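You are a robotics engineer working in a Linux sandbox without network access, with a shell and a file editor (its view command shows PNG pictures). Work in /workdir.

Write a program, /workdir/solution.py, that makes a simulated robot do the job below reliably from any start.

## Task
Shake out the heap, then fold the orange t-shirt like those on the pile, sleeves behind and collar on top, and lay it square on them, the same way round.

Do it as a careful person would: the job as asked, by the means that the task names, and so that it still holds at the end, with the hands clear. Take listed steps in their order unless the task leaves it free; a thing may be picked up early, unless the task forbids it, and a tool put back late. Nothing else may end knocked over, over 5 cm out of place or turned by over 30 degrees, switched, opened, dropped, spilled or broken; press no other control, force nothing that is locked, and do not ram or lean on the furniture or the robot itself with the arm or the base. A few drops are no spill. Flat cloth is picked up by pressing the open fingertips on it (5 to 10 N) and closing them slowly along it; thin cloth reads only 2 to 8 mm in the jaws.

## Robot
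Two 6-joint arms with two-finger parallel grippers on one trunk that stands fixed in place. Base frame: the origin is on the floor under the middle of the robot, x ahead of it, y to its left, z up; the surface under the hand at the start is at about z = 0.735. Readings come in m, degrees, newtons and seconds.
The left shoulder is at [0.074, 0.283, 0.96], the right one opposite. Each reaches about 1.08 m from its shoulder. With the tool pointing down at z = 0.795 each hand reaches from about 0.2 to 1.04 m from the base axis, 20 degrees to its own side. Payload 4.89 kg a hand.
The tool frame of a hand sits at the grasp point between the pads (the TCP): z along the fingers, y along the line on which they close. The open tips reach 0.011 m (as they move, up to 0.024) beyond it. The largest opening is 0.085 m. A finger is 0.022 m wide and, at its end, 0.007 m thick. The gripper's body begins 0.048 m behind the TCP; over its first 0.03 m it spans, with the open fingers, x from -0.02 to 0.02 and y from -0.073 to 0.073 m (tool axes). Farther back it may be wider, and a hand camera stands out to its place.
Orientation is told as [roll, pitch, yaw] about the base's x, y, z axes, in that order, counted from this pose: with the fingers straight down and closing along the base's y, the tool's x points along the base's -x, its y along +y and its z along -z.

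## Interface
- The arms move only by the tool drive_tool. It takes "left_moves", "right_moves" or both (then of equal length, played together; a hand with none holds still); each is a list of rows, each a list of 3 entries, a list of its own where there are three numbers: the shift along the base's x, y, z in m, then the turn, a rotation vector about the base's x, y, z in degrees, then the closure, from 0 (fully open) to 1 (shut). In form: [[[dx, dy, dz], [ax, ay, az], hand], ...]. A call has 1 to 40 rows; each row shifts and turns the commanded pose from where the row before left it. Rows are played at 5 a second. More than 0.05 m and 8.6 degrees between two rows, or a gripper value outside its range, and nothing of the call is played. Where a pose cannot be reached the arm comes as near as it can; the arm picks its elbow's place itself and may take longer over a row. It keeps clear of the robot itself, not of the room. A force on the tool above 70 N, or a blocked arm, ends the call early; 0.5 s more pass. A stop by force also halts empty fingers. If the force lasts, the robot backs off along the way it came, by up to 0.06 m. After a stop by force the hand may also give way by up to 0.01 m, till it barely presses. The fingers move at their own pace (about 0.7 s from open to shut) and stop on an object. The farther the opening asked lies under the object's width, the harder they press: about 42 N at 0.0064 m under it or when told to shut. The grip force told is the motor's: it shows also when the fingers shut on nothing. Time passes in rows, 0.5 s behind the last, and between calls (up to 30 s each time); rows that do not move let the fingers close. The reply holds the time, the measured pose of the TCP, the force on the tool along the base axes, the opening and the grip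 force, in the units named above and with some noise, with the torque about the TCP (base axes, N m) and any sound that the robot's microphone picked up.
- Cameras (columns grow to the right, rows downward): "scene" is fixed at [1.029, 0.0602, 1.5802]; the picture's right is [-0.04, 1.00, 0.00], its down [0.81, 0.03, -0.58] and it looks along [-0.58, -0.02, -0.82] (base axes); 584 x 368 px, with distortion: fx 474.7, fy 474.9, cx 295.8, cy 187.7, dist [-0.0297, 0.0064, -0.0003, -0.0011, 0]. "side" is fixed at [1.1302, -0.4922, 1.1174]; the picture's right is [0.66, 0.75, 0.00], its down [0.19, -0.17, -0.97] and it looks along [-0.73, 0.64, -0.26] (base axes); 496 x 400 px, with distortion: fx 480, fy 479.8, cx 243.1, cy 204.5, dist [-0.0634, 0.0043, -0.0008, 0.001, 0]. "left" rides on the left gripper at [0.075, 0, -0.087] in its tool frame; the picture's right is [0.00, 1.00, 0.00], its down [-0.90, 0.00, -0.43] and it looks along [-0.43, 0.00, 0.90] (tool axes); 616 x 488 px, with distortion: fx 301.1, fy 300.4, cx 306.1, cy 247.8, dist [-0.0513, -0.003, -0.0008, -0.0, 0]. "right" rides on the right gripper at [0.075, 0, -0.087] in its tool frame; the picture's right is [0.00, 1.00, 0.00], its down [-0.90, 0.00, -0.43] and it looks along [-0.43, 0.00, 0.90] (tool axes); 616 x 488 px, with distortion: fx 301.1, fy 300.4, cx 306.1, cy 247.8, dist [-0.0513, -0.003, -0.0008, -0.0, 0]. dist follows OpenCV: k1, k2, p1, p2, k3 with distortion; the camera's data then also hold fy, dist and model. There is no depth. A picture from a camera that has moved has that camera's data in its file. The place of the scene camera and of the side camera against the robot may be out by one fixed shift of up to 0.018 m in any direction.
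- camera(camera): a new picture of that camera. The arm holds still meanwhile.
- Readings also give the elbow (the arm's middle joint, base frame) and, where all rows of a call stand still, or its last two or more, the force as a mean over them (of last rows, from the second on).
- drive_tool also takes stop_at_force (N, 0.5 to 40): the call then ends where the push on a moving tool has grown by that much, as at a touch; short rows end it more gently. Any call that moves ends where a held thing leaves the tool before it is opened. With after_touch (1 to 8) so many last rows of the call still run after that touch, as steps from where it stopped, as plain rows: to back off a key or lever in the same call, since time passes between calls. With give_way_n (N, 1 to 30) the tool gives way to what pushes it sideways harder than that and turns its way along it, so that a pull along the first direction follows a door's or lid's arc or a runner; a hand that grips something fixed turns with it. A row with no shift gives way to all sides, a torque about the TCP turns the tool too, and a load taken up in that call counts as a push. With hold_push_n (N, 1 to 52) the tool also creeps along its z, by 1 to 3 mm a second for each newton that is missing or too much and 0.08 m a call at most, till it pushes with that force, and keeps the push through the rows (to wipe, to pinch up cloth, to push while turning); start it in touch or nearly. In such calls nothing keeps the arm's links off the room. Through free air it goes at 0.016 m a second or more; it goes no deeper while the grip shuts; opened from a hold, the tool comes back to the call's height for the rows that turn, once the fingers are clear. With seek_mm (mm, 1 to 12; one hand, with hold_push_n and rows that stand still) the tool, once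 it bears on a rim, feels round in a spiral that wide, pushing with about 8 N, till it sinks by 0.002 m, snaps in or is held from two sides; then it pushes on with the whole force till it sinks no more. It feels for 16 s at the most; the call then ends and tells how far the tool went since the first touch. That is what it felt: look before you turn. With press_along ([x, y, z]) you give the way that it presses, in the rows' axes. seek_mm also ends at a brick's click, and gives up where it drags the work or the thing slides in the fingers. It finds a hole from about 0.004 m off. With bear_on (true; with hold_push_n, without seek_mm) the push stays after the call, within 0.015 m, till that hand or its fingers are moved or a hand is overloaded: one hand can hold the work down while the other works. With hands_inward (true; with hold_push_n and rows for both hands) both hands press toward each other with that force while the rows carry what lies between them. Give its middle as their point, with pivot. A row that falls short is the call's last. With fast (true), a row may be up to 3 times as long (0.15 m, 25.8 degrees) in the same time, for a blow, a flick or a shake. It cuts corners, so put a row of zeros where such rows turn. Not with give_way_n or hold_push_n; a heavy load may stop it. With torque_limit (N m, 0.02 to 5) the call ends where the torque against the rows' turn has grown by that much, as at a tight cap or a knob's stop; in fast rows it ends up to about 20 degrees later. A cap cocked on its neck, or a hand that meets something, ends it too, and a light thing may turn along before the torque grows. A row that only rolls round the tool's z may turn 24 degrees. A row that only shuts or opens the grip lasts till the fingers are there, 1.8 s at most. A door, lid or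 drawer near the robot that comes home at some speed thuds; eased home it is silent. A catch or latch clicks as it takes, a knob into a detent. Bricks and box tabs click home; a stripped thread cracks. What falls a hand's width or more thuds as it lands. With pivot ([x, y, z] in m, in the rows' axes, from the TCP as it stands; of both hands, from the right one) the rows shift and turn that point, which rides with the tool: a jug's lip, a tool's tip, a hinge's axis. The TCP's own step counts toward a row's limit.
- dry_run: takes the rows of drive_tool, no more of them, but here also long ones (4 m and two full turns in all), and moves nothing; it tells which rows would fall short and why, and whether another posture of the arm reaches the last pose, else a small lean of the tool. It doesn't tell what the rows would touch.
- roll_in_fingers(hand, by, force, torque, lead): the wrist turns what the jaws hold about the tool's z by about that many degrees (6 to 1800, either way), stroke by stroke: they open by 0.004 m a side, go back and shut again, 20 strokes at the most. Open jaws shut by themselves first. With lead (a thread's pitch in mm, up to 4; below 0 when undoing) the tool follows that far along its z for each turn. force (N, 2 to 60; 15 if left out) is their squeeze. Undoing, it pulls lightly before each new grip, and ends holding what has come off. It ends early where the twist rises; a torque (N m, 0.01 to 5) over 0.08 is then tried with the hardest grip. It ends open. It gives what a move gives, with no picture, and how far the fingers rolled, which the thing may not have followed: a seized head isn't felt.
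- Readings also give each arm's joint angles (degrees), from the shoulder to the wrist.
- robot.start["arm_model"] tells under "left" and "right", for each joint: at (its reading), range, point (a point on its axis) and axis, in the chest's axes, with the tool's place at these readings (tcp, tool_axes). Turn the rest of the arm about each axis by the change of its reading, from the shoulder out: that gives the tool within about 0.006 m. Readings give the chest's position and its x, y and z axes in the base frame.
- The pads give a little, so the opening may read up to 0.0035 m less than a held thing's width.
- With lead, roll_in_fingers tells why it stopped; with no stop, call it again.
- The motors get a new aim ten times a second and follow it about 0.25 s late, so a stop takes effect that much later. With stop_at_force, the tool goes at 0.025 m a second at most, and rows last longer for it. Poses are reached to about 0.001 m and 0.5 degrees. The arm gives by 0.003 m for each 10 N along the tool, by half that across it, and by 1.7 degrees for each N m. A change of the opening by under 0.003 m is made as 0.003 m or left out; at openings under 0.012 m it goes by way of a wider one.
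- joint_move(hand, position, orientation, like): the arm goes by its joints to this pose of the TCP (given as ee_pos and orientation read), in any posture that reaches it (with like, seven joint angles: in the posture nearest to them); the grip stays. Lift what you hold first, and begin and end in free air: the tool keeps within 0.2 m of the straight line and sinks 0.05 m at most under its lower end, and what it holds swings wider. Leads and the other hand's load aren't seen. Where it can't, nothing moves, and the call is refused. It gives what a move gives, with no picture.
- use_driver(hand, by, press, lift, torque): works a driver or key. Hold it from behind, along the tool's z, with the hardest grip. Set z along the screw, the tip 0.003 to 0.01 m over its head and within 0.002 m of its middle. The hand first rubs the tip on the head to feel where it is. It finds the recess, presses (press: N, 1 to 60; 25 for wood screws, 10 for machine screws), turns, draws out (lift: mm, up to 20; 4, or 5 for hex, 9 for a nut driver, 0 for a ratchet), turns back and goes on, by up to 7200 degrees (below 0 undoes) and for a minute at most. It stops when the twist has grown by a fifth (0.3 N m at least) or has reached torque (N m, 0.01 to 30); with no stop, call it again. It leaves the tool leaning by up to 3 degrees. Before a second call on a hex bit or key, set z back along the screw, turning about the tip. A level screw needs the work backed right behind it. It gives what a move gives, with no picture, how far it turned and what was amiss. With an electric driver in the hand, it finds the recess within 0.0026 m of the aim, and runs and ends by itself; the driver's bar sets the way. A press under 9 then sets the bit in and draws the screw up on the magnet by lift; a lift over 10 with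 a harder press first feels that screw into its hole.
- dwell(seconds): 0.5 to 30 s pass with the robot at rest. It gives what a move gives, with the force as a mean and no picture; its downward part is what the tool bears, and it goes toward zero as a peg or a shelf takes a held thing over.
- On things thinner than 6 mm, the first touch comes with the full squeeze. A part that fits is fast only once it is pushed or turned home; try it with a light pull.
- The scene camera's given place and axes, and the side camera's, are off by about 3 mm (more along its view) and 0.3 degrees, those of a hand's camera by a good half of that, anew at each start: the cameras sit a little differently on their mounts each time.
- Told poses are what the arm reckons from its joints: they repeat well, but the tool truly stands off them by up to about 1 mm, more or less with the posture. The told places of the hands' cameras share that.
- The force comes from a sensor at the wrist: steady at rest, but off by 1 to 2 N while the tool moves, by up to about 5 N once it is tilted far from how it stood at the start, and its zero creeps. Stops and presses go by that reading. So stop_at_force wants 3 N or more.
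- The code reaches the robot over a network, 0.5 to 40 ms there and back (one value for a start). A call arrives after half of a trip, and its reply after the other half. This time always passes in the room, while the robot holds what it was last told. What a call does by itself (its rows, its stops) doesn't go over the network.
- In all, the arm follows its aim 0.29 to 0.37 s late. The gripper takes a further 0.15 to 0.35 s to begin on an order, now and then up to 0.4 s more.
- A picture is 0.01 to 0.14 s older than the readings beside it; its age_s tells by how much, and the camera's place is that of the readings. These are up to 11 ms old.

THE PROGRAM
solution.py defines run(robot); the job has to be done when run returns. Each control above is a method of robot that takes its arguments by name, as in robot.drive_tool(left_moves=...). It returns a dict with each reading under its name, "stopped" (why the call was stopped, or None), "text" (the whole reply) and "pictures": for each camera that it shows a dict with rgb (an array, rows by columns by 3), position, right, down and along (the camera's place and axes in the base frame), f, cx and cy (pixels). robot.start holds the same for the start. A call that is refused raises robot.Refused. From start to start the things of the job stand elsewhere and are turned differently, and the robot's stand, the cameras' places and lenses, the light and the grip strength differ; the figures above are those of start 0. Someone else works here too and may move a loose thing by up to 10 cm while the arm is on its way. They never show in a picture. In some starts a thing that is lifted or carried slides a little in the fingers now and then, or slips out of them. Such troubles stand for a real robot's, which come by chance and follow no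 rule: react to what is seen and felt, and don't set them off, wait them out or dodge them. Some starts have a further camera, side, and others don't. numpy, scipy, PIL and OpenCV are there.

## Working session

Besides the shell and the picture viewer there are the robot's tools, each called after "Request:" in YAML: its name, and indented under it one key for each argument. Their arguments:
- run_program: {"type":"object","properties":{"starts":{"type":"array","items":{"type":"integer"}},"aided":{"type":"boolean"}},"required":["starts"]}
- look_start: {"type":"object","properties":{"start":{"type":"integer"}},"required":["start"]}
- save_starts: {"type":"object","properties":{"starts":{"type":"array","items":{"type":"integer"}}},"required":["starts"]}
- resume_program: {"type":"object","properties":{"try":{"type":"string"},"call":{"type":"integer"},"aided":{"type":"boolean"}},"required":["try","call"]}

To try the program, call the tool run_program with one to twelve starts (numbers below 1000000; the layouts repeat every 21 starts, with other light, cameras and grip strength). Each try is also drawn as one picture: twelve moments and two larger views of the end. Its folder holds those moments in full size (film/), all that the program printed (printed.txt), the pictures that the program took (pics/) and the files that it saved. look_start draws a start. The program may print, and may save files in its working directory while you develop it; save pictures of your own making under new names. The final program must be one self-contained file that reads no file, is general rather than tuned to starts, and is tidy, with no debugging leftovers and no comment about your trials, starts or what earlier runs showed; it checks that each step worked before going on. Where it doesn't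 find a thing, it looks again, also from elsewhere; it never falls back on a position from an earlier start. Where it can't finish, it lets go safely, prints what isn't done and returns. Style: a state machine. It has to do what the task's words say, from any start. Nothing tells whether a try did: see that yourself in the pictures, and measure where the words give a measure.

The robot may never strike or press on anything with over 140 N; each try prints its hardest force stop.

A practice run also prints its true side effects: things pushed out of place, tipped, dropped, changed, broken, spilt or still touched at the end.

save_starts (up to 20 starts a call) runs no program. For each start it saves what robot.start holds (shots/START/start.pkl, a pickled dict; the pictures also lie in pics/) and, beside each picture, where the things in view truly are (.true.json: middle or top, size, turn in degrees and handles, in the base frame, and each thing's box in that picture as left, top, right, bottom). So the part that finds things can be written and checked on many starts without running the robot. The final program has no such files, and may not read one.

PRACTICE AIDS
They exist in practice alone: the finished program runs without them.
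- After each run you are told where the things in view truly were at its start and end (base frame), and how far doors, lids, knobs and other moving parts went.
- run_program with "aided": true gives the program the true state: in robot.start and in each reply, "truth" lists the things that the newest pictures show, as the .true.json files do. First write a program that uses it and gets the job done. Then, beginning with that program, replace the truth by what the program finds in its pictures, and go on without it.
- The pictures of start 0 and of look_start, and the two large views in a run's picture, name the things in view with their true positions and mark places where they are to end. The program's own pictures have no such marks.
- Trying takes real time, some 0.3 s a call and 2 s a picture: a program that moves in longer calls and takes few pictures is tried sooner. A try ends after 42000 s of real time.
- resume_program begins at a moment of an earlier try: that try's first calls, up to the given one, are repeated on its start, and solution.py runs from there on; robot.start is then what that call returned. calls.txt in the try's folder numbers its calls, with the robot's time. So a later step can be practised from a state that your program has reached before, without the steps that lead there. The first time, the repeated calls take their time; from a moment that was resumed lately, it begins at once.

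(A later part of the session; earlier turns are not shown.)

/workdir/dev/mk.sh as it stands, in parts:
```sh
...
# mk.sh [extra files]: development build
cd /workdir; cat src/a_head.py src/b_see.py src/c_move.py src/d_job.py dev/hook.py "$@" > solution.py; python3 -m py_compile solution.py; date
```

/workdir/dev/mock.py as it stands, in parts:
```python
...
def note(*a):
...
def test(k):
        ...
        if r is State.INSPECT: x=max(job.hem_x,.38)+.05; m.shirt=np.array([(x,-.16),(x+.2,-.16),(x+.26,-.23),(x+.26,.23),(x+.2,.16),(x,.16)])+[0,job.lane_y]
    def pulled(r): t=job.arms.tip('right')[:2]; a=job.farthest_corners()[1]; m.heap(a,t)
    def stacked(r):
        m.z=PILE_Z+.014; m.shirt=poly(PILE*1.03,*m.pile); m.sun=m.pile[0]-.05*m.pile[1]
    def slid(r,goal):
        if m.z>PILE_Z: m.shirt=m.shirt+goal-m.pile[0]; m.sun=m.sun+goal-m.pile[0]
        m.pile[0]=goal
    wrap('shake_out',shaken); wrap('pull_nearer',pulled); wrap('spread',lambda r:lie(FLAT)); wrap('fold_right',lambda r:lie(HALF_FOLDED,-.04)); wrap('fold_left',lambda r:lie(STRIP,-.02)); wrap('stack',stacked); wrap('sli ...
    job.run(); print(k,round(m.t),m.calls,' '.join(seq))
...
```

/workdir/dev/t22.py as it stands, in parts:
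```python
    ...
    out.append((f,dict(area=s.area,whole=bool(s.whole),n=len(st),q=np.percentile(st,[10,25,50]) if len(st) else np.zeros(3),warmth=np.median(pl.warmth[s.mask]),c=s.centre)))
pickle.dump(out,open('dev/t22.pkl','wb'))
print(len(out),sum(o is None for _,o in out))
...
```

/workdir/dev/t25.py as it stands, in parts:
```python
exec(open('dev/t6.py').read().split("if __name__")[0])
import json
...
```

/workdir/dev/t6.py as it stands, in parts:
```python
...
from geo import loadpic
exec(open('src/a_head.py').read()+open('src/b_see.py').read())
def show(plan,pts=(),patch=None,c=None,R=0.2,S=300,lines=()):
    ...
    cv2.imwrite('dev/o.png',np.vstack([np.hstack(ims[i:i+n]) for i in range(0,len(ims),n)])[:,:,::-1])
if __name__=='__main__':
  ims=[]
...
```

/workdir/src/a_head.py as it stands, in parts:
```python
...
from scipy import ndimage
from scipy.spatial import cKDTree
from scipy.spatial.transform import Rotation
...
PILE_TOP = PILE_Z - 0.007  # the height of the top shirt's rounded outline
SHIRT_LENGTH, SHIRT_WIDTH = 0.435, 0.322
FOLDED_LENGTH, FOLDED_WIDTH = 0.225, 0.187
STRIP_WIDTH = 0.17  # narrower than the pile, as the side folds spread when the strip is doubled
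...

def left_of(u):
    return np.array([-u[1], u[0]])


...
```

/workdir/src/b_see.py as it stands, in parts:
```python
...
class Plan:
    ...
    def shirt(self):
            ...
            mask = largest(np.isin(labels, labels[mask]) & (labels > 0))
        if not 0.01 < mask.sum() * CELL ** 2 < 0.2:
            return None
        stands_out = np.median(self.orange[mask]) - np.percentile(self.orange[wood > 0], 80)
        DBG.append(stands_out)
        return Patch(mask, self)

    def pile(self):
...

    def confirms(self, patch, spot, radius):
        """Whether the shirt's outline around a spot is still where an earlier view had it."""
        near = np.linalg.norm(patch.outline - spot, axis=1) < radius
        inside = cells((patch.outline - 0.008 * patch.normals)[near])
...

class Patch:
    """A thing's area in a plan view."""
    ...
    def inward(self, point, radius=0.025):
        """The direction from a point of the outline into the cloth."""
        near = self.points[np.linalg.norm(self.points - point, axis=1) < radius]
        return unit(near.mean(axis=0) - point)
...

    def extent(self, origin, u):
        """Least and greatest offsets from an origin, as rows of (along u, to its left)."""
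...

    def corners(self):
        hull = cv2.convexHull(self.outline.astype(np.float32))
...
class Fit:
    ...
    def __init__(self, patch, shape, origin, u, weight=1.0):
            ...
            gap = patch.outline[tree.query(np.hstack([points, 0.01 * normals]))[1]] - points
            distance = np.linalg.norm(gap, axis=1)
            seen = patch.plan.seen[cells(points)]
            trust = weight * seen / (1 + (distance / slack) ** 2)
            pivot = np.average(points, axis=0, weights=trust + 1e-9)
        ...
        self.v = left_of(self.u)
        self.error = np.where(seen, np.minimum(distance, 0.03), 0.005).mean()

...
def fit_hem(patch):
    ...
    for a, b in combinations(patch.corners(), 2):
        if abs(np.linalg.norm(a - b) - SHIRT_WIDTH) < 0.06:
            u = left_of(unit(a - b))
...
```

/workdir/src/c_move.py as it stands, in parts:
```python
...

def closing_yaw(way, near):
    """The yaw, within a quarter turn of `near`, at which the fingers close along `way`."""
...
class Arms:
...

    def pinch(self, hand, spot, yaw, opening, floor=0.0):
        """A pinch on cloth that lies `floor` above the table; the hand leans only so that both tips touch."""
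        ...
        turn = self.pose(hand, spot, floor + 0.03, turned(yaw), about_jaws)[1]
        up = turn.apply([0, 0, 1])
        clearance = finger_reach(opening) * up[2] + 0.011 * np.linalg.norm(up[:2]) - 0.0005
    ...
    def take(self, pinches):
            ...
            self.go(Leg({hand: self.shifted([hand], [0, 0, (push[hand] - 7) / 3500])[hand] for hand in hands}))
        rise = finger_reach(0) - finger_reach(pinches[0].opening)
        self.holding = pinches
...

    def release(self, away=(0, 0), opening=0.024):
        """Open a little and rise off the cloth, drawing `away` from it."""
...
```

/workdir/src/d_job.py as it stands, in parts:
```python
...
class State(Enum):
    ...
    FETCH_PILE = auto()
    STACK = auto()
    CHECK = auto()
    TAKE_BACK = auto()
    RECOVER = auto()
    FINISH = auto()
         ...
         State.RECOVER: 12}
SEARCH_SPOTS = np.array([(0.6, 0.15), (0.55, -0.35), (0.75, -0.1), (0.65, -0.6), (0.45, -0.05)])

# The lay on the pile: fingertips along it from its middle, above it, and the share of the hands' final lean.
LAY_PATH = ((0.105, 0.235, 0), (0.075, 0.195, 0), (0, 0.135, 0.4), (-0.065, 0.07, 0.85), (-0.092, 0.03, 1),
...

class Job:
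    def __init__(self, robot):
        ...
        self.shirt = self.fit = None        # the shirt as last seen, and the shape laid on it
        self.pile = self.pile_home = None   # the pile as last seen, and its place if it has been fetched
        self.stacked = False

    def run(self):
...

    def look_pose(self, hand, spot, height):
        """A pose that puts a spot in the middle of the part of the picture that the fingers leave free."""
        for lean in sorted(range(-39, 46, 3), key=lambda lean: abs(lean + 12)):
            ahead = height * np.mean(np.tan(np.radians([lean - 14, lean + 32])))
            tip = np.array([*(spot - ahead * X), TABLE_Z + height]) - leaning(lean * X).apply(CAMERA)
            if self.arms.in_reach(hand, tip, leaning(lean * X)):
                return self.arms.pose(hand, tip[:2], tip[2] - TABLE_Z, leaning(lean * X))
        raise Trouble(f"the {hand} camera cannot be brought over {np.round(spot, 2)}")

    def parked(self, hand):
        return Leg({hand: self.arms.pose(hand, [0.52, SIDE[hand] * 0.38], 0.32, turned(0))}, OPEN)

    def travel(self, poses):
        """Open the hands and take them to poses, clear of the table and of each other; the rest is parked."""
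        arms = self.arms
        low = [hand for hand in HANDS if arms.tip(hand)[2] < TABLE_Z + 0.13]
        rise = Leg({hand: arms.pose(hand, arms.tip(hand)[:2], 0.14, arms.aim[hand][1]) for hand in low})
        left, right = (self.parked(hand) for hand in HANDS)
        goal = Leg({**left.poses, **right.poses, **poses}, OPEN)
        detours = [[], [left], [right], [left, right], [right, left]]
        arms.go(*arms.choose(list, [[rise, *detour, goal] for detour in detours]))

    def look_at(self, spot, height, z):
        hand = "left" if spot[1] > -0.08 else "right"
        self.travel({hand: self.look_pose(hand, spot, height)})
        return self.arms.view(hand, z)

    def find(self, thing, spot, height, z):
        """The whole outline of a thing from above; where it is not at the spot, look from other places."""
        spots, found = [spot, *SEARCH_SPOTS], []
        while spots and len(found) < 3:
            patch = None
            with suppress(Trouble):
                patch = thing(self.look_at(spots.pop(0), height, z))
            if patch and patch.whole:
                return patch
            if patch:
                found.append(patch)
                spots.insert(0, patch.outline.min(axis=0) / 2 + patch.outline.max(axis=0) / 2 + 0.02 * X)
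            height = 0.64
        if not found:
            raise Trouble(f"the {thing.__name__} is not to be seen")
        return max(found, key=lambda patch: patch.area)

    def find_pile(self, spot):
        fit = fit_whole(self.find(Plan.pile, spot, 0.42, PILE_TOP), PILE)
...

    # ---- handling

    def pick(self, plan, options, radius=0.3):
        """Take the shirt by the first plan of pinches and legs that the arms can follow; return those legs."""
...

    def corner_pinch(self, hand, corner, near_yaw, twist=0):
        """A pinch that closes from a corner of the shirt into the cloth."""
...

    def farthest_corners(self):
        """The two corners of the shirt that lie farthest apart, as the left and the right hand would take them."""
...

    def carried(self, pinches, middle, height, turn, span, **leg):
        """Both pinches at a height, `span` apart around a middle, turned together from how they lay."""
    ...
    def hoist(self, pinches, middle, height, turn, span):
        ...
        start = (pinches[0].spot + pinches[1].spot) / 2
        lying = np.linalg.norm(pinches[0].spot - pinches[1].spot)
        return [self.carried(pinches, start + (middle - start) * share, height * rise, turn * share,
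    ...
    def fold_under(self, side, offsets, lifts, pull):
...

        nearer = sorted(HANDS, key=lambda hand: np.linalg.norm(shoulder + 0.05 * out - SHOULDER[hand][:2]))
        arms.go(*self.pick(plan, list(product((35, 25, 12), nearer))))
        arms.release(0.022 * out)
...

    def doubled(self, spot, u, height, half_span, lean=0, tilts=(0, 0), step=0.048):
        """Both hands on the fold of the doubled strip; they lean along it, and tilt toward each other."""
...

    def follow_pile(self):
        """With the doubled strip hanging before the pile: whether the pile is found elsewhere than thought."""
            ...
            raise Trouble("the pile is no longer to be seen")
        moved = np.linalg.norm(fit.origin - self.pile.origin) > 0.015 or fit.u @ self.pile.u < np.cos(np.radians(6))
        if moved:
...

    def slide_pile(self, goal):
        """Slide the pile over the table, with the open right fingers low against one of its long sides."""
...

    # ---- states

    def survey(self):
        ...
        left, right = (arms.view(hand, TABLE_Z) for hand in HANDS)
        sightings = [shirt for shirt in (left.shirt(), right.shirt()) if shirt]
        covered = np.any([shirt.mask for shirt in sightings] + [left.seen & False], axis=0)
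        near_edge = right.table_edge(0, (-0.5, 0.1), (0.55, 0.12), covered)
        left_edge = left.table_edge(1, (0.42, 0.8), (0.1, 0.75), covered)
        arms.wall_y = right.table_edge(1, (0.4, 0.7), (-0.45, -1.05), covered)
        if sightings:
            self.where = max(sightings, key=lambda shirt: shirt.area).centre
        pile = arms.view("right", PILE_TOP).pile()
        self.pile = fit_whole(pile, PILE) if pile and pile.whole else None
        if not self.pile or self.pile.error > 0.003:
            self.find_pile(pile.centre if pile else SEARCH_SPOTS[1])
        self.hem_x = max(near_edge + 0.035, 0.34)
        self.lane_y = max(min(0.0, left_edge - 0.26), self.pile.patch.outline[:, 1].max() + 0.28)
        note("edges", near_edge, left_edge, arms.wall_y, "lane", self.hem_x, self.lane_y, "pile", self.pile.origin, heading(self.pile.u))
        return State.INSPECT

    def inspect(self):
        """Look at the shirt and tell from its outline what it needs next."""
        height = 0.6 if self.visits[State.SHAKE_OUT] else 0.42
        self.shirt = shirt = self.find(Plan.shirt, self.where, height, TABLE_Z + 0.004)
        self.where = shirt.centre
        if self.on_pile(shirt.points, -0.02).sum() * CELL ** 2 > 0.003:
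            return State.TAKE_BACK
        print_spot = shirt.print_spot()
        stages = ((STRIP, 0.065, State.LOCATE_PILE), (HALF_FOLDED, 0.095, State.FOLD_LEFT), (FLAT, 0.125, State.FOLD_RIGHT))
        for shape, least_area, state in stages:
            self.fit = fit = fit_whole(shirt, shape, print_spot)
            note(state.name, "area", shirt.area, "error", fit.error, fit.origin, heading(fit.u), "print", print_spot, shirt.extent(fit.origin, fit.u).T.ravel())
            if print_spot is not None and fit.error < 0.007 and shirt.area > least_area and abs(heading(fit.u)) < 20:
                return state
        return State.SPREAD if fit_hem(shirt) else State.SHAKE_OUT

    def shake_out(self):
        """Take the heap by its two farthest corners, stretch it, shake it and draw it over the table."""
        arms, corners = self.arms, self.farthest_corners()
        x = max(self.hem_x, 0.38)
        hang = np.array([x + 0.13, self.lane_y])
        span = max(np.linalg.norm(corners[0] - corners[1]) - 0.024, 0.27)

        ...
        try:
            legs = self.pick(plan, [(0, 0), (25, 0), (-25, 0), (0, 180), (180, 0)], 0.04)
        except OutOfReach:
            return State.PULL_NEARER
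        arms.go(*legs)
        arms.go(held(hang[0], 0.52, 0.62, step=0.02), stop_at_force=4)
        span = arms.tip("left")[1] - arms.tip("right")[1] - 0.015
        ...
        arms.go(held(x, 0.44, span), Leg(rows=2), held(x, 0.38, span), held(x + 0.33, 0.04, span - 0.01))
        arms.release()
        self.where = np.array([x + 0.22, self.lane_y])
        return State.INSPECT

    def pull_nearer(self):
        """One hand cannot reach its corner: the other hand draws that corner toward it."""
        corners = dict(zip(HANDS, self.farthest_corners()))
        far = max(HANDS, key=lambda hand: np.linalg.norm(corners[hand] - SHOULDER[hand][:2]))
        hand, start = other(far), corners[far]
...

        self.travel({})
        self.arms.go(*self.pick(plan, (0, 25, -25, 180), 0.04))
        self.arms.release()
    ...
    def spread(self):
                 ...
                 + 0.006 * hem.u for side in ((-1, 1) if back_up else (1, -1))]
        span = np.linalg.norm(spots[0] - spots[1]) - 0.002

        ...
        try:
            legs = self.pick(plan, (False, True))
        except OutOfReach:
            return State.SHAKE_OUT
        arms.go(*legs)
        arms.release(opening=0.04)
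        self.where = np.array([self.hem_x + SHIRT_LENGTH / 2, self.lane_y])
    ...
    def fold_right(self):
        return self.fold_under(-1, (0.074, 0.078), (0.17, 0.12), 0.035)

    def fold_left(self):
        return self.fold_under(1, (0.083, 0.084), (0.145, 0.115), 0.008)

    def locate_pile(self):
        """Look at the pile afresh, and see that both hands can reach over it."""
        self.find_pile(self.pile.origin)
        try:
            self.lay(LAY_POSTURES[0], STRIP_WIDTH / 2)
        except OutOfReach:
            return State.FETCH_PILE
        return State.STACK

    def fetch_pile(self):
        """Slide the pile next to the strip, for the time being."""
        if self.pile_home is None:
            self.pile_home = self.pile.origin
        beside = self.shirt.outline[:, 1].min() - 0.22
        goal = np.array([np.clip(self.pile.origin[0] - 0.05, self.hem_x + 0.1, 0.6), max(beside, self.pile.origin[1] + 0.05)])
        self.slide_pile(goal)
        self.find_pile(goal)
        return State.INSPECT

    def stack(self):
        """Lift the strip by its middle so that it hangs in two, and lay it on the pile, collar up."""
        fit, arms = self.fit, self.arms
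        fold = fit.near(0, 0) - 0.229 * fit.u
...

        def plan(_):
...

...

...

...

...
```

View /workdir/dev/o.png

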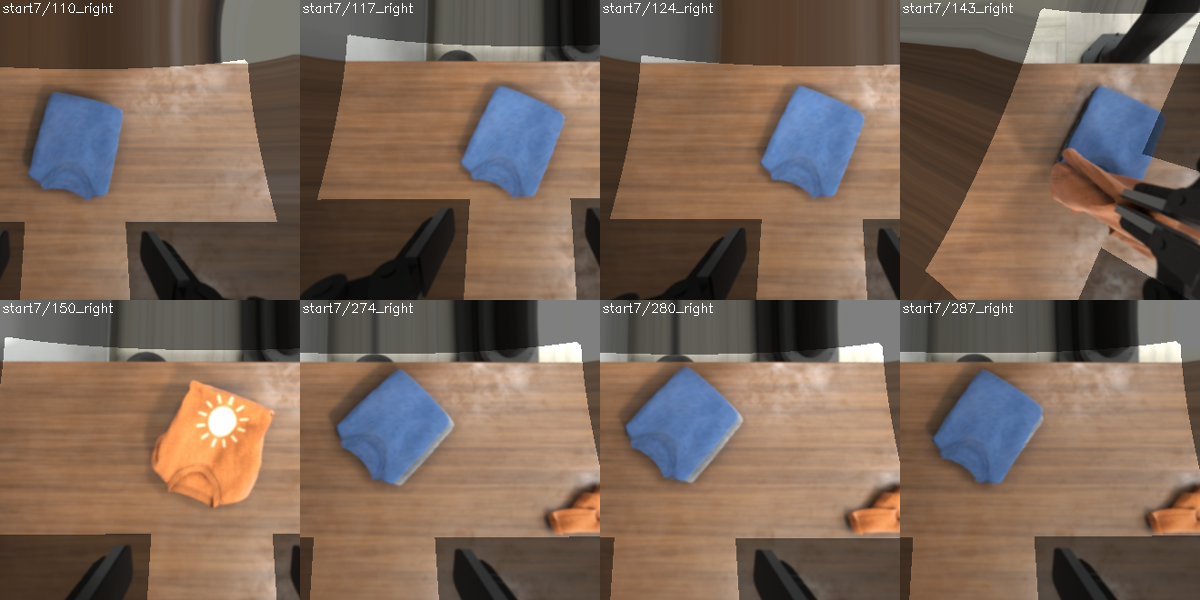

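```bash
cd /workdir; grep -v "truth\|area" runs/017_start10/log.txt | awk '/== FOLD_RIGHT/{p=1} p' | head -24 | cut -c1-210
cat > dev/t26.py <<'EOF'
exec(open('dev/t6.py').read().split("if __name__")[0])
DBG=[]
pl=Plan(loadpic('runs/017_start7/pics/150_right.png'),PILE_Z+0.018); s=pl.shirt()
inner=morph(s.mask,cv2.MORPH_ERODE,0.008)
print(np.median(pl.rgb[inner],axis=0),np.median(pl.warmth[inner]), np.percentile(pl.warmth[inner],[1,3,5,10]), np.percentile(pl.rgb[inner][:,1],[90,95,99]),s.print_spot())
import pickle
for f,o in pickle.load(open('dev/t22.pkl','rb')):
    if o and o['whole'] and o['area']>0.038 and f.startswith('runs'):
        pl=Plan(loadpic(f),TABLE_Z+0.004); s=pl.shirt(); inner=morph(s.mask,cv2.MORPH_ERODE,0.008); w=pl.warmth; G=pl.rgb[...,1]
        a=[(inner&(w<0.5*np.median(w[inner]))&(G>k*np.median(G[inner]))).sum()*CELL**2*1e4 for k in (1.2,1.1)]
        print(f[5:-4].replace('/pics','').replace('start',''),np.round(a).astype(int),end='; ')
EOF
python3 dev/t26.py
```

```text
== FOLD_RIGHT
option (35, 'right') 0
 #58 t=60.9 r4 l[ 0.435 -0.082  0.827][0 0 0] Fz0.1 o35.1 g0 r[ 0.825 -0.075  0.827][ 0  0 -1] Fz0.0 o35.5 g0 
 #61 t=62.5 r12 l[ 0.435 -0.082  0.76 ][0 0 0] Fz7.4 o35.5 g0 r[ 0.826 -0.075  0.76 ][ 0  0 -1] Fz6.6 o35.5 g0 
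 #62 t=68.4 r126 l[ 0.436 -0.082  0.762][0 0 0] Fz7.2 o3.9 g31 r[ 0.826 -0.075  0.761][ 0  0 -1] Fz6.2 o5.5 g4 
 #63 t=72.7 r80 l[ 0.434 -0.131  0.768][35  0  0] Fz-0.9 o3.5 g30 r[ 0.824 -0.124  0.769][35  0 -1] Fz2.0 o3.1 g30 
 #66 t=74.8 r22 l[ 0.434 -0.153  0.818][35  0  0] Fz-0.6 o23.8 g0 r[ 0.824 -0.146  0.819][35  0 -1] Fz1.6 o24.6 g0 
== INSPECT
   dry left hand would fall short: row 1, 2 (row 1: the arm would meet the other arm; short by 0.051 m and 0.0 degrees; another posture of the arm reaches the last pose)
   dry left hand would fall short: row 1, 2 (row 1: the arm would meet the other arm; short by 0.051 m and 0.0 degrees; another posture of the arm reaches the last pose)
   dry left hand would fall short: row 1, 3 (row 1: the arm would meet the other arm; short by 0.051 m and 0.0 degrees; another posture of the arm reaches the last pose) | right hand would fall short: row 2, 3 
   dry left hand would fall short: row 1, 2 (row 1: the arm would meet the other arm; short by 0.051 m and 0.0 degrees; another posture of the arm reaches the last pose)
   dry left hand would fall short: row 1, 3 (row 1: the arm would meet the other arm; short by 0.051 m and 0.0 degrees; another posture of the arm reaches the last pose) | right hand would fall short: row 2, 3 
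   dry left hand would fall short: row 1, 2 (row 1: the arm would meet the other arm; short by 0.051 m and 0.0 degrees; another posture of the arm reaches the last pose)
   dry left hand would fall short: row 1, 2 (row 1: the arm would meet the other arm; short by 0.051 m and 0.0 degrees; another posture of the arm reaches the last pose)
   dry left hand would fall short: row 1, 3 (row 1: the arm would meet the other arm; short by 0.051 m and 0.0 degrees; another posture of the arm reaches the last pose) | right hand would fall short: row 2, 3 
   dry left hand would fall short: row 1, 2 (row 1: the arm would meet the other arm; short by 0.051 m and 0.0 degrees; another posture of the arm reaches the last pose)
   dry left hand would fall short: row 1, 3 (row 1: the arm would meet the other arm; short by 0.051 m and 0.0 degrees; another posture of the arm reaches the last pose) | right hand would fall short: row 2, 3 
   dry left hand would fall short: row 1 (row 1: the arm would meet the other arm; short by 0.051 m and 0.0 degrees; another posture of the arm reaches the last pose) | right hand would fall short: row 2 (row 2
   dry left hand would fall short: row 1, 2 (row 1: the arm would meet the other arm; short by 0.051 m and 0.0 degrees; another posture of the arm reaches the last pose) | right hand would fall short: row 3 (ro
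   dry left hand would fall short: row 1, 3 (row 1: the arm would meet the other arm; short by 0.051 m and 0.0 degrees; another posture of the arm reaches the last pose) | right hand would fall short: row 2, 3 
   dry left hand would fall short: row 1, 2 (row 1: the arm would meet the other arm; short by 0.051 m and 0.0 degrees; another posture of the arm reaches the last pose) | right hand would fall short: row 4 (ro
   dry left hand would fall short: row 1, 3 (row 1: the arm would meet the other arm; short by 0.051 m and 0.0 degrees; another posture of the arm reaches the last pose) | right hand would fall short: row 2, 3,
   dry left hand would fall short: row 1 (row 1: the arm would meet the other arm; short by 0.051 m and 0.0 degrees; another posture of the arm reaches the last pose)
[253.19113 160.52914  91.53885] 0.9871597 [-4.47130203e-04  1.64508820e-04  4.59241867e-03  3.93545628e-01] [224.98605347 254.56285858 254.95173187] [ 0.54035877 -0.37354217]
003_2/018_left [0 0]; 003_6/018_left [0 0]; 005_6/073_left [0 0]; 006_6/065_left [31 31]; 007_6/099_right [34 35]; 008_6/073_left [33 33]; 011_6/035_left [1 1]; 011_6/052_left [31 31]; 011_6/068_left [32 32]; 011_6/084_left [34 34]; 015_6/086_left [34 34]; 016_6/087_left [34 34]; 016_6/114_right [47 47]; 017_10/047_left [1 1]; 017_10/063_left [30 30]; 017_12/035_left [34 34]; 017_12/052_left [34 34]; 017_12/070_left [36 36]; 017_12/088_left [39 39]; 017_12/128_right [49 49]; 017_12/145_left [3 3]; 017_12/169_left [35 35]; 017_12/193_left [0 0]; 017_12/201_left [0 0]; 017_12/208_left [0 0]; 017_12/233_left [0 0]; 017_12/240_left [0 0]; 017_2/042_left [1 1]; 017_2/059_left [32 32]; 017_2/073_left [34 34]; 017_2/091_left [34 34]; 017_2/132_right [42 42]; 017_5/036_left [27 27]; 017_5/052_left [30 30]; 017_5/066_left [31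 31]; 017_5/084_left [33 33]; 017_5/113_right [40 40]; 017_5/130_left [1 1]; 017_5/153_left [2 2]; 017_5/179_left [1 1]; 017_5/187_left [1 1]; 017_5/194_left [1 1]; 017_5/202_left [1 1]; 017_5/209_left [1 1]; 017_7/029_right [0 0]; 017_7/054_left [6 6]; 017_7/071_left [38 38]; 017_7/090_left [39 39]; 017_7/106_left [37 37]; 017_7/121_left [36 36]; 017_7/150_right [53 53]; 017_7/167_left [3 3]; 017_7/176_right [3 3]; 017_7/198_left [4 4]; 017_7/221_left [2 2]; 017_7/244_left [2 2]; 017_7/267_left [0 0]; 017_8/034_left [34 34]; 017_8/051_left [37 37]; 017_8/069_left [31 32]; 018_12/090_left [42 42]; 018_12/120_right [48 48]; 019_12/090_left [42 42]; 019_12/114_right [44 44]; 020_12/112_right [45 45]; 021_12/110_right [43 43]; 
```

```bash
cd /workdir; python3 - <<'EOF'
s=open('src/b_see.py').read()
s=s.replace('''        if not 0.01 < mask.sum() * CELL ** 2 < 0.2:
            return None
        stands_out = np.median(self.orange[mask]) - np.percentile(self.orange[wood > 0], 80)
        DBG.append(stands_out)
        return Patch(mask, self)
''','''        if not 0.01 < mask.sum() * CELL ** 2 < 0.2:
            return None
        contrast = np.median(self.orange[mask]) - np.percentile(self.orange[wood > 0], 80)
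        return Patch(mask, self) if contrast > 0.2 else None
''')
open('src/b_see.py','w').write(s)
EOF
cat > dev/t27.py <<'EOF'
exec(open('dev/t6.py').read().split("if __name__")[0])
import json,pickle
np.set_printoptions(precision=2,suppress=True,linewidth=200)
def frac(self,patch,spot,radius,w,shift=np.zeros(2)):
    o=patch.outline+shift
    near = np.linalg.norm(o - spot, axis=1) < radius
    inside = cells((o - w[0] * patch.normals)[near]); outside = cells((o + w[1] * patch.normals)[near])
    ok=patch.mask[cells((patch.outline - w[0] * patch.normals)[near])]&~patch.mask[cells((patch.outline + w[1] * patch.normals)[near])]
    usable = self.seen[inside] & self.seen[outside] & ok
    step = (self.orange[inside] - self.orange[outside])[usable]
    return 1. if len(step) < 10 else np.mean(step > 0.15)
res=[]
for r in sorted(glob.glob('runs/017*')):
    last=None; prevhigh=False
    for f in sorted(glob.glob(r+'/pics/*.png'))[4:]:
        if not('left' in f or 'right' in f): continue
        p=loadpic(f); z=p['position'][2]
        if z>1.12 and p['along'][2]>-1.1:
            s=Plan(p,TABLE_Z+0.004).shirt()
            if s and s.whole: last=s
        elif 0.88<z<0.97 and last is not None:
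            pl=Plan(p,TABLE_Z+0.004,0.04)
            zt=unit(0.9*p['along']-0.43*p['down']); xt=unit(-0.43*p['along']-0.9*p['down'])
            tcp=p['position']-0.075*xt+0.087*zt; spot=(tcp+zt*0.09)[:2]
            row=[]
            for rad,w in ((0.04,(.008,.008)),(0.06,(.012,.02)),(0.1,(.012,.02)),(0.3,(.012,.02))):
                row.append([frac(pl,last,spot,rad,w)]+[frac(pl,last,spot-0*d,rad,w,d) for d in 0.05*direction(np.arange(0,360,45)).T])
            row=np.array(row); res.append(row); 
            if row[1:,0].min()<0.8: print(f[9:-4],round(last.area,3),row[:,0])
res=np.array(res); print(len(res))
for t in (0.4,0.5,0.6,0.7): print(t,'false',(res[:,:,0]<t).mean(0),'detect',(res[:,:,1:]<t).mean((0,2)))
EOF
python3 dev/t27.py
```

```text
start12/pics/150_right 0.051 [0.61 0.96 0.97 0.79]
start12/pics/237_right 0.084 [0.27 0.57 0.67 0.79]
start2/pics/012_left 0.029 [1.   1.   1.   0.78]
start5/pics/135_right 0.05 [0.6  0.84 0.89 0.75]
start5/pics/183_right 0.066 [0.33 0.69 0.69 0.77]
91
0.4 false [0.03 0.   0.   0.  ] detect [0.48 0.66 0.74 0.76]
0.5 false [0.05 0.   0.   0.  ] detect [0.51 0.73 0.8  0.82]
0.6 false [0.09 0.01 0.   0.  ] detect [0.55 0.78 0.85 0.87]
0.7 false [0.14 0.02 0.02 0.  ] detect [0.58 0.81 0.88 0.9 ]
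```

```bash
cd /workdir; cp -r src dev/src_v2; python3 - <<'EOF'
def sub(s,a,b,new):
    i=s.index(a); j=s.index(b,i); return s[:i]+new+s[j:]
def rep(s,a,b):
    assert s.count(a)==1,(a,s.count(a)); return s.replace(a,b)
s=open('src/a_head.py').read()
s=rep(s,"from scipy.spatial import cKDTree","from scipy.interpolate import CubicHermiteSpline\nfrom scipy.spatial import cKDTree")
s=rep(s,"SHIRT_LENGTH, SHIRT_WIDTH =","PACKET_TOP = PILE_Z + 0.018  # likewise for the orange shirt, once it lies folded on the pile\nSHIRT_LENGTH, SHIRT_WIDTH =")
s=rep(s,"0.225, 0.187","0.229, 0.189")
open('src/a_head.py','w').write(s)

s=open('src/b_see.py').read()
s=sub(s,"    def confirms(","class Patch",'''    def confirms(self, patch, spot):
        """Whether the shirt's outline around a spot is still about where an earlier view had it."""
        inside, outside = (cells(patch.outline + offset * patch.normals) for offset in (-0.012, 0.02))
        usable = ((np.linalg.norm(patch.outline - spot, axis=1) < 0.12) & self.seen[inside] & self.seen[outside]
                  & patch.mask[inside] & ~patch.mask[outside])
        step = (self.orange[inside] - self.orange[outside])[usable]
        return len(step) < 10 or np.mean(step > 0.15) > 0.55


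''')
s=sub(s,"    def extent(","    def corners",'''    def shape(self, origin, u):
        """The outline's points and normals as (along u, to its left) from an origin."""
        axes = np.column_stack([u, left_of(u)])
        return np.hstack([(self.outline - origin) @ axes, self.normals @ axes])

''')
open('src/b_see.py','w').write(s)

s=open('src/c_move.py').read()
s=rep(s,'''def closing_yaw(''','''def leans_along(way, most):
    """Extra leans, the least first, all along one line."""
    return np.outer(sorted(range(-most, most + 1, 2), key=abs), way)


def closing_yaw(''')
s=sub(s,"    def pinch(","        up = turn.apply",'''    def pinch(self, hand, spot, yaw, opening, floor=0.0, tilt=(0, 0)):
        """A pinch on cloth that lies `floor` above the table; the hand leans only so that both tips touch."""
        turn = self.pose(hand, spot, floor + 0.03, turned(yaw, tilt), leans_along(direction(yaw), 30))[1]
''')
s=sub(s,"        rise = finger_reach(0)","    def release",'''        wide = pinches[0].opening
        self.holding = pinches
        self.go(*(Leg(self.shifted(hands, [0, 0, finger_reach(opening) - finger_reach(wide)]), opening)
                  for opening in (np.linspace(wide, 0, 4)[1:] if wide > 0.045 else [0.0])), Leg())

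''')
open('src/c_move.py','w').write(s)

s=open('src/d_job.py').read()
s=rep(s,"    STACK = auto()\n","    STACK = auto()\n    PAT = auto()\n    RETURN_PILE = auto()\n")
s=sub(s,"TRIES =","SEARCH_SPOTS",'''TRIES = {State.INSPECT: 50, State.SHAKE_OUT: 12, State.SPREAD: 10, State.TAKE_BACK: 3, State.RECOVER: 12}
''')
s=sub(s,"# The lay on the pile","class Job",'''GRIP_SPAN = 0.104  # between the pinches that double the strip: far enough in to hold the tucked sides too

# The lay on the pile: fingertips along it from its middle, above it, and the share of the hands' final lean.
LAY_PATH = ((0.115, 0.235, 0), (0.085, 0.195, 0), (0.01, 0.135, 0.4), (-0.055, 0.07, 0.85), (-0.082, 0.03, 1),
            (-0.082, 0.03, 1), (-0.087, 0.09, 1))
# The hands' final lean along the pile, and the tilt of each toward the other.
LAY_POSTURES = list(product((0, -8, -16, -24, -32), ((12, 12), (20, 12), (28, 8), (24, 22))))


''')
s=rep(s,"# the pile as last seen, and its place if it has been fetched","# the pile as last seen, and as it stood if it has been fetched")
s=sub(s,"    def travel(","    def look_at",'''    def travel(self, poses):
        """Open the hands and take them to poses, clear of the table and of each other; the rest is parked."""
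        arms = self.arms

        def rise(hands, upright=False):
            turns = {hand: arms.aim[hand][1] for hand in hands if arms.tip(hand)[2] < TABLE_Z + 0.13}
            return Leg({hand: arms.pose(hand, arms.tip(hand)[:2], 0.14, turned(turn.as_euler("xyz", degrees=True)[2]) if upright else turn)
                        for hand, turn in turns.items()})

        parked = {hand: self.parked(hand) for hand in HANDS}
        goal = Leg({**parked["left"].poses, **parked["right"].poses, **poses}, OPEN)
        ways = [[rise(HANDS)], [rise(HANDS, True)]]
        for first, upright in product(HANDS, (False, True)):
            second = other(first)
            ways += [[rise(HANDS, upright), parked[first], parked[second]],
                     [rise([first], upright), parked[first], rise([second]), parked[second]]]
        arms.go(*arms.choose(lambda way: way + [goal], ways), goal)

''')
s=sub(s,"        spots, found = [spot","    def find_pile",'''        spots, found = [spot, *SEARCH_SPOTS], []
        while spots and len(found) < 3:
            patch = thing(self.look_at(spots.pop(0), height, z))
            if patch and patch.whole:
                return patch
            if patch:
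                found.append(patch)
                spots.insert(0, patch.outline.min(axis=0) / 2 + patch.outline.max(axis=0) / 2 + 0.02 * X)
            height = 0.64
        if not found:
            raise Trouble(f"the {thing.__name__} is not to be seen")
        return max(found, key=lambda patch: patch.area)

''')
s=sub(s,"    def look_pose(","    def parked",'''    def look_pose(self, hand, spot, height):
        """A pose that has a spot in the middle of the picture's free part, or as near to that as reach allows."""
        toward_middle = unit([0.6, -0.1 * SIDE[hand]] - spot)
        for shift, lean in product(np.arange(0, 0.6, 0.04), sorted(range(-39, 46, 3), key=lambda lean: abs(lean + 12))):
            ahead = height * np.mean(np.tan(np.radians([lean - 14, lean + 32])))
            camera = np.array([*(spot + shift * toward_middle - ahead * X), TABLE_Z + height])
            tip = camera - leaning(lean * X).apply(CAMERA)
            if self.arms.in_reach(hand, tip, leaning(lean * X)):
                return self.arms.pose(hand, tip[:2], tip[2] - TABLE_Z, leaning(lean * X))
        raise OutOfReach(f"the {hand} camera cannot be brought over {np.round(spot, 2)}")

''')
s=rep(s,"    # ---- handling\n",'''    def shirt_on_pile(self):
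        return self.on_pile(self.shirt.points, -0.02).sum() * CELL ** 2 > 0.003

    # ---- handling
''')
s=sub(s,"    def pick(","    def corner_pinch",'''    def pick(self, plan, options):
        """Take the shirt by the first option whose pinches and legs, given by `plan`, the arms can follow."""
        arms = self.arms

        def rehearsal(way):
            pinches, legs = plan(way[1])
            if any(self.on_pile(p.spot, 0.03) for p in pinches):
                raise OutOfReach("the pile is in the way")
            return way[0] + approach(pinches) + [over(pinches, 0.003)] + legs

        parking = [Leg({**self.parked("left").poses, **self.parked("right").poses})]
        detour, option = arms.choose(rehearsal, [(detour, option) for option in options for detour in ([], parking)])
        note("option", option, len(detour))
        pinches = plan(option)[0]
        arms.go(*detour, *approach(pinches))
        if not all(arms.view(p.hand, TABLE_Z + 0.004).confirms(self.shirt, p.spot) for p in pinches):
            raise Trouble("the shirt has been moved")
        arms.take(pinches)
        return option

    def pick_and_move(self, plan, options):
        self.arms.go(*plan(self.pick(plan, options))[1])

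''')
s=sub(s,"    def farthest_corners(","    def carried",'''    def corners_to_shake_by(self):
        """The two corners that lie farthest apart, as the left and the right hand would take them.

        If the shirt already lies stretched between them, the corner that is farthest aside replaces one in turn.
        """
        def left_first(pair):
            return sorted(pair, key=lambda corner: -corner @ direction(60))

        corners = [corner for corner in self.shirt.corners() if not self.on_pile(corner, 0.045)]
        if len(corners) < 2:
            raise Trouble("the shirt has no free corners")
        ends = left_first(max(combinations(corners, 2), key=lambda pair: distance(*pair)))
        aside = np.abs((corners - ends[0]) @ left_of(unit(ends[1] - ends[0])))
        if distance(*ends) < 0.42 or aside.max() < 0.1:
            return ends
        free = corners[np.argmax(aside)]
        ends = [end for end in ends if distance(end, free) > 0.18]
        return left_first([ends[self.shakes % len(ends)], free])

''')
s=rep(s,"        self.stacked = False\n","        self.shakes, self.stacked = 0, False\n")
s=rep(s,"arms.go(*self.pick(plan, list(product((35, 25, 12), nearer))))","self.pick_and_move(plan, list(product((35, 25, 12), nearer)))")
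s=sub(s,"    def doubled(","    def follow_pile",'''    def doubled(self, spot, u, height, tilts, lean=0, step=0.048):
        """Both hands on the fold of the doubled strip, keeping it taut; they may lean only along the strip."""
        poses = {}
        for hand, tilt in zip(HANDS, tilts):
            out = SIDE[hand] * left_of(u)
            turn = leaning(lean * u) * turned(heading(u) - SIDE[hand] * 90, (2 - tilt) * out)
            poses[hand] = self.arms.pose(hand, spot + (GRIP_SPAN / 2 + 0.003) * out, height, turn, leans_along(u, 40))
        return Leg(poses, step=step)

    def lay(self, posture, margin=0.0):
        """Legs that lay the doubled strip on the pile, open and rise; a margin rehearses them with less room."""
        lean, tilts = posture
        legs = [self.doubled(self.pile.at(along - share * margin, 0), self.pile.u, PILE_Z - TABLE_Z + height,
                             np.array(tilts) - 100 * margin, share * lean, 0.03)
                for along, height, share in LAY_PATH]
        legs[-2].opening, legs[-2].rows = 0.035, 2
        return legs

''')
s=sub(s,"    def slide_pile(","    # ---- states",'''    def slide_pile(self, goal, u):
        """Slide the pile to a place and heading, with the open right fingers low against one of its long sides.

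        It follows the fingers only while it is pushed square to that side, so the way is a gentle curve.
        """
        pile, arms = self.pile, self.arms
        way = pile.v * np.sign((goal - pile.origin) @ pile.v)
        ahead = (goal - pile.origin) @ way
        aside = np.clip((goal - pile.origin) @ left_of(way), -1.2 * ahead ** 2, 1.2 * ahead ** 2)
        turn = np.clip(wrapped(heading(u) - heading(pile.u)), -120 * ahead, 120 * ahead)
        curve = CubicHermiteSpline([0, 1], [pile.origin, pile.origin + ahead * way + aside * left_of(way)],
                                   [ahead * way, ahead * direction(heading(way) + turn)])
        yaw = closing_yaw(pile.u, heading(-way))

        def behind(share, gap, height, step=0.048):
            push = unit(curve(share, 1))
            hand = turned(yaw + wrapped(heading(push) - heading(way)), 30 * push)
            spot = curve(share) - (FOLDED_WIDTH / 2 + 0.007 + gap) * push
            return Leg({"right": arms.pose("right", spot, height, hand, leans_along(push, 40))}, step=step)

        self.travel(behind(0, 0.035, 0.16).poses)
        arms.go(behind(0, 0.035, 0.0, 0.03), behind(0, 0, 0.0, 0.015),
                *(behind(share, 0, 0.0, 0.02) for share in np.linspace(0, 1, 9)[1:]),
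                behind(1, 0.03, 0.0), behind(1, 0.04, 0.16))

''')
s=sub(s,"        sightings = [shirt","        note(\"edges\"",'''        sightings = [shirt for shirt in (left.shirt(), right.shirt()) if shirt]
        if sightings:
            self.where = max(sightings, key=lambda shirt: shirt.area).centre
        pile = arms.view("right", PILE_TOP).pile()
        self.pile = fit_whole(pile, PILE) if pile and pile.whole else None
        if not self.pile or self.pile.error > 0.003:
            self.find_pile(pile.centre if pile else SEARCH_SPOTS[1])
        covered = np.any([shirt.mask for shirt in sightings] + [self.on_pile(GRID, 0.03)], axis=0)
        near_edge = right.table_edge(0, (-0.5, 0.1), (0.55, 0.12), covered)
        left_edge = left.table_edge(1, (0.42, 0.8), (0.1, 0.75), covered)
        arms.wall_y = right.table_edge(1, (0.4, 0.7), (self.pile.origin[1] - 0.12, -1.08), covered)
        self.hem_x = max(near_edge + 0.035, 0.34)
        self.lane_y = max(min(0.0, left_edge - 0.26), self.pile.patch.outline[:, 1].max() + 0.28)
''')
s=sub(s,"    def inspect(","    def shake_out",'''    def inspect(self):
        """Look at the shirt and tell from its outline what it needs next."""
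        self.shirt = self.find(Plan.shirt, self.where, 0.6 if self.shakes else 0.42, TABLE_Z + 0.004)
        self.where = self.shirt.centre
        state = State.CHECK if self.shirt_on_pile() else self.next_on_table()
        return State.RETURN_PILE if self.pile_home and state is not State.LOCATE_PILE else state

    def next_on_table(self):
        shirt, print_spot = self.shirt, self.shirt.print_spot()
        stages = ((STRIP, 0.06, State.LOCATE_PILE), (HALF_FOLDED, 0.095, State.FOLD_LEFT), (FLAT, 0.125, State.FOLD_RIGHT))
        for shape, least_area, state in stages:
            self.fit = fit = fit_whole(shirt, shape, print_spot)
            note(state.name, "area", shirt.area, "error", fit.error, fit.origin, heading(fit.u), "print", print_spot, np.percentile(shirt.shape(fit.origin, fit.u)[:, :2], [0.5, 99.5], axis=0).T.ravel())
            if print_spot is not None and fit.error < 0.007 and shirt.area > least_area and abs(heading(fit.u)) < 20:
                return state
        return State.SPREAD if self.shakes and fit_hem(shirt) else State.SHAKE_OUT

''')
s=rep(s,'"""Take the heap by its two farthest corners, stretch it, shake it and draw it over the table."""','"""Take the heap by two corners, stretch it, shake it and draw it over the table."""')
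s=rep(s,"arms, corners = self.arms, self.farthest_corners()","arms, corners = self.arms, self.corners_to_shake_by()")
s=rep(s,"span = max(np.linalg.norm(corners[0] - corners[1]) - 0.024, 0.27)","span = max(distance(*corners) - 0.024, 0.25)")
s=rep(s,'''            legs = self.pick(plan, [(0, 0), (25, 0), (-25, 0), (0, 180), (180, 0)], 0.04)
        except OutOfReach:
            return State.PULL_NEARER
        arms.go(*legs)
''','''            self.pick_and_move(plan, [(0, 0), (25, 0), (-25, 0), (0, 180), (180, 0)])
        except OutOfReach:
            return State.PULL_NEARER
''')
s=rep(s,"        arms.release()\n        self.where = np.array([x + 0.22, self.lane_y])\n","        arms.release()\n        self.shakes += 1\n        self.where = np.array([x + 0.22, self.lane_y])\n")
s=rep(s,"corners = dict(zip(HANDS, self.farthest_corners()))","corners = dict(zip(HANDS, self.corners_to_shake_by()))")
s=rep(s,"self.arms.go(*self.pick(plan, (0, 25, -25, 180), 0.04))","self.pick_and_move(plan, (0, 25, -25, 180))")
s=rep(s,'''            legs = self.pick(plan, (False, True))
        except OutOfReach:
            return State.SHAKE_OUT
        arms.go(*legs)
''','''            self.pick_and_move(plan, (False, True))
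        except OutOfReach:
            return State.SHAKE_OUT
''')
s=rep(s,"(0.074, 0.078)","(0.07, 0.078)"); s=rep(s,"(0.083, 0.084)","(0.079, 0.084)")
s=sub(s,"    def locate_pile(","    def take_back",'''    def locate_pile(self):
        self.find_pile(self.pile.origin)
        return State.STACK

    def fetch_pile(self):
        """Both hands cannot get over the pile: slide it next to the strip, for the time being."""
        pile = self.pile
        self.pile_home = self.pile_home or pile
        turn = np.clip(15 - heading(pile.u), -35, 35)
        chord = direction(heading(pile.v) + turn / 2)
        goal = pile.origin + chord * max(self.shirt.outline[:, 1].min() - 0.22 - pile.origin[1], 0.04) / chord[1]
        self.slide_pile(goal, direction(heading(pile.u) + turn))
        self.find_pile(goal)
        return State.INSPECT

    def stack(self):
        """Lift the strip by its middle so that it hangs in two, and lay it on the pile, collar up."""
        fit, arms = self.fit, self.arms
        middle = np.mean([self.shirt.rim(fit.near(0, 0) - 0.222 * fit.u, SIDE[hand] * fit.v) for hand in HANDS], axis=0)

        def lift(tilts):
            return [self.doubled(middle + 0.01 * fit.u, fit.u, 0.1, tilts), self.doubled(middle, fit.u, 0.29, tilts)]

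        def plan(posture):
            outs = [SIDE[hand] * fit.v for hand in HANDS]
            pinches = [arms.pinch(hand, middle + GRIP_SPAN / 2 * out, heading(-out), 0.06, 0.0005, -tilt * out)
                       for hand, out, tilt in zip(HANDS, outs, posture[1])]
            return pinches, lift(posture[1]) + self.lay(posture, 0.012)

        try:
            posture = self.pick(plan, LAY_POSTURES)
        except OutOfReach:
            return State.FETCH_PILE
        tilts = posture[1]
        arms.go(*lift(tilts))
        for _ in range(4):
            arms.go(self.lay(posture)[0], Leg(rows=2))
            if not self.follow_pile():
                break
            posture = arms.choose(lambda each: self.lay(each, 0.012), sorted(LAY_POSTURES, key=lambda each: distance(each[1], tilts)))
        legs = self.lay(posture)
        arms.go(*legs[:-2])
        arms.holding = []
        self.where = self.pile.origin
        arms.go(*legs[-2:])
        return State.PAT

    def pat(self):
        """Press down the fold by which the shirt was held."""
        pile, arms = self.pile, self.arms

        def above(height):
            return {"right": arms.pose("right", pile.at(-0.098, 0), PILE_Z - TABLE_Z + height, turned(heading(pile.u)),
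                                       leans_along(pile.u, 50))}

        self.travel(above(0.11))
        arms.go(Leg(above(-0.003), step=0.025), Leg(rows=2), Leg(above(0.11)))
        return State.INSPECT

    def return_pile(self):
        """Slide the pile back to where it stood, and follow it by the outline of what lies on top."""
        home = self.pile_home
        thing, z = (Plan.shirt, PACKET_TOP) if self.shirt_on_pile() else (Plan.pile, PILE_TOP)
        top = self.find(thing, self.pile.origin, 0.5, z).shape(self.pile.origin, self.pile.u)
        self.slide_pile(home.origin, home.u)
        self.pile = Fit(self.find(thing, home.origin, 0.5, z), top, home.origin, home.u)
        note("returned", self.pile.origin - home.origin, heading(self.pile.u) - heading(home.u), self.pile.error)
        if thing is Plan.shirt:
            self.where = self.pile.origin
        if abs((self.pile.origin - home.origin) @ self.pile.v) < 0.02:
            self.pile_home = None
        return State.INSPECT

    def check(self):
        """Measure the folded shirt against the pile under it."""
        self.shirt = packet = self.find(Plan.shirt, self.pile.origin, 0.5, PACKET_TOP)
        shape, half = packet.shape(self.pile.origin, self.pile.u), np.array([FOLDED_LENGTH, FOLDED_WIDTH]) / 2
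        low, high = np.percentile(shape[:, :2], [0.5, 99.5], axis=0)
        misfit = np.abs([low + half, high - half, high - low - 2 * half]).max()
        sides = [(shape[:, :2] @ out)[shape[:, 2:] @ out > 0.7] for out in (-X, Y, -Y)]
        sticks_out = max(np.percentile(side, 98) - np.median(side) for side in sides)
        note("packet", np.c_[low, high].ravel(), high - low, "fill", packet.area / np.prod(high - low), "misfit", misfit, "out", sticks_out, packet.print_spot(), packet.plan.pile())
        self.stacked = bool(misfit < 0.025 and sticks_out < 0.02 and packet.area > 0.78 * np.prod(high - low)
                            and packet.print_spot() is not None and not packet.plan.pile())
        return State.FINISH if self.stacked else State.TAKE_BACK

''')
s=sub(s,"    def lay_out(","    def put_down",'''    def lay_out(self, p):
        """Hang the shirt from one hand and draw it along the lane, so that it comes to lie long."""
        arms, slant = self.arms, np.array([-0.18, 0.12 * SIDE[p.hand]])
        arms.holding = [p]
        self.where = np.array([self.hem_x + 0.26, self.lane_y])
        stops = ((arms.tip(p.hand)[:2], 0.35), (self.where, 0.55), (self.where - slant, 0.46), (self.where + slant, 0.03))
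        arms.go(*(Leg({p.hand: arms.pose(p.hand, spot, height, turned(np.clip(p.yaw, -90, 90)))}) for spot, height in stops))
        arms.release()

''')
s=sub(s,"        for _ in range(3):\n            if self.pile_home is None","        self.travel({})\n        return State.END",'''        if self.pile_home:
            self.return_pile()
''')
s=s.replace("np.linalg.norm(pinches[0].spot - pinches[1].spot)","distance(pinches[0].spot, pinches[1].spot)").replace("np.linalg.norm(spots[0] - spots[1])","distance(*spots)").replace("np.linalg.norm(corners[hand] - SHOULDER[hand][:2])","distance(corners[hand], SHOULDER[hand][:2])").replace("np.linalg.norm(shoulder + 0.05 * out - SHOULDER[hand][:2])","distance(shoulder + 0.05 * out, SHOULDER[hand][:2])").replace("np.linalg.norm(fit.origin - self.pile.origin)","distance(fit.origin, self.pile.origin)").replace("np.linalg.norm(arms.aim[p.hand][0] - p.place)","distance(arms.aim[p.hand][0], p.place)")
open('src/d_job.py','w').write(s)

s=open('src/a_head.py').read()
s=rep(s,"def left_of(u):","def distance(a, b):\n    return np.linalg.norm(np.subtract(a, b), axis=-1)\n\n\ndef left_of(u):")
open('src/a_head.py','w').write(s)
s=open('src/b_see.py').read()
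s=s.replace("distance = np.linalg.norm(gap, axis=1)","apart = np.linalg.norm(gap, axis=1)").replace("(distance / slack)","(apart / slack)").replace("np.minimum(distance, 0.03)","np.minimum(apart, 0.03)")
s=s.replace("np.linalg.norm(patch.outline - spot, axis=1)","distance(patch.outline, spot)").replace("np.linalg.norm(self.points - point, axis=1)","distance(self.points, point)").replace("np.linalg.norm(a - b)","distance(a, b)")
open('src/b_see.py','w').write(s)

s=open('dev/mock.py').read()
s=s.replace("job.farthest_corners()","job.corners_to_shake_by()")
s=sub(s,"    def slid(r,goal)","    wrap('shake_out'",'''    def slid(r,goal,u):
        m.pile=[goal,u]
        if m.z>PILE_Z: stacked(None)
''')
s=s.replace("    def stacked(r):\n","    def stacked(r):\n        if r is State.FETCH_PILE: return\n")
open('dev/mock.py','w').write(s)
EOF
time python3 dev/mock.py 2>&1 | tail -60
```

```text
The shirt lies folded on the pile.
0 98 42 shake_out spread fold_right fold_left stack
The shirt lies folded on the pile.
1 98 42 shake_out spread fold_right fold_left stack
The shirt lies folded on the pile.
2 99 42 shake_out spread fold_right fold_left stack
The shirt lies folded on the pile.
3 98 42 shake_out spread fold_right fold_left stack
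The shirt lies folded on the pile.
4 98 42 shake_out spread fold_right fold_left stack
The shirt lies folded on the pile.
5 99 42 shake_out spread fold_right fold_left stack
The shirt lies folded on the pile.
6 97 42 shake_out spread fold_right fold_left stack
The shirt lies folded on the pile.
7 151 60 shake_out pull_nearer shake_out spread fold_right fold_left stack slide_pile stack slide_pile
The shirt lies folded on the pile.
8 99 42 shake_out spread fold_right fold_left stack
The shirt lies folded on the pile.
9 99 42 shake_out spread fold_right fold_left stack
The shirt lies folded on the pile.
10 102 43 shake_out spread fold_right fold_left stack
The shirt lies folded on the pile.
11 100 42 shake_out spread fold_right fold_left stack
The shirt lies folded on the pile.
12 101 42 shake_out spread fold_right fold_left stack
The shirt lies folded on the pile.
13 98 42 shake_out spread fold_right fold_left stack
The shirt lies folded on the pile.
14 98 42 shake_out spread fold_right fold_left stack
The shirt lies folded on the pile.
15 99 42 shake_out spread fold_right fold_left stack
The shirt lies folded on the pile.
16 98 42 shake_out spread fold_right fold_left stack
The shirt lies folded on the pile.
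17 98 42 shake_out spread fold_right fold_left stack
The shirt lies folded on the pile.
18 98 42 shake_out spread fold_right fold_left stack
The shirt lies folded on the pile.
19 99 42 shake_out spread fold_right fold_left stack
real	0m51.003s
user	0m49.763s
sys	0m1.755s
```

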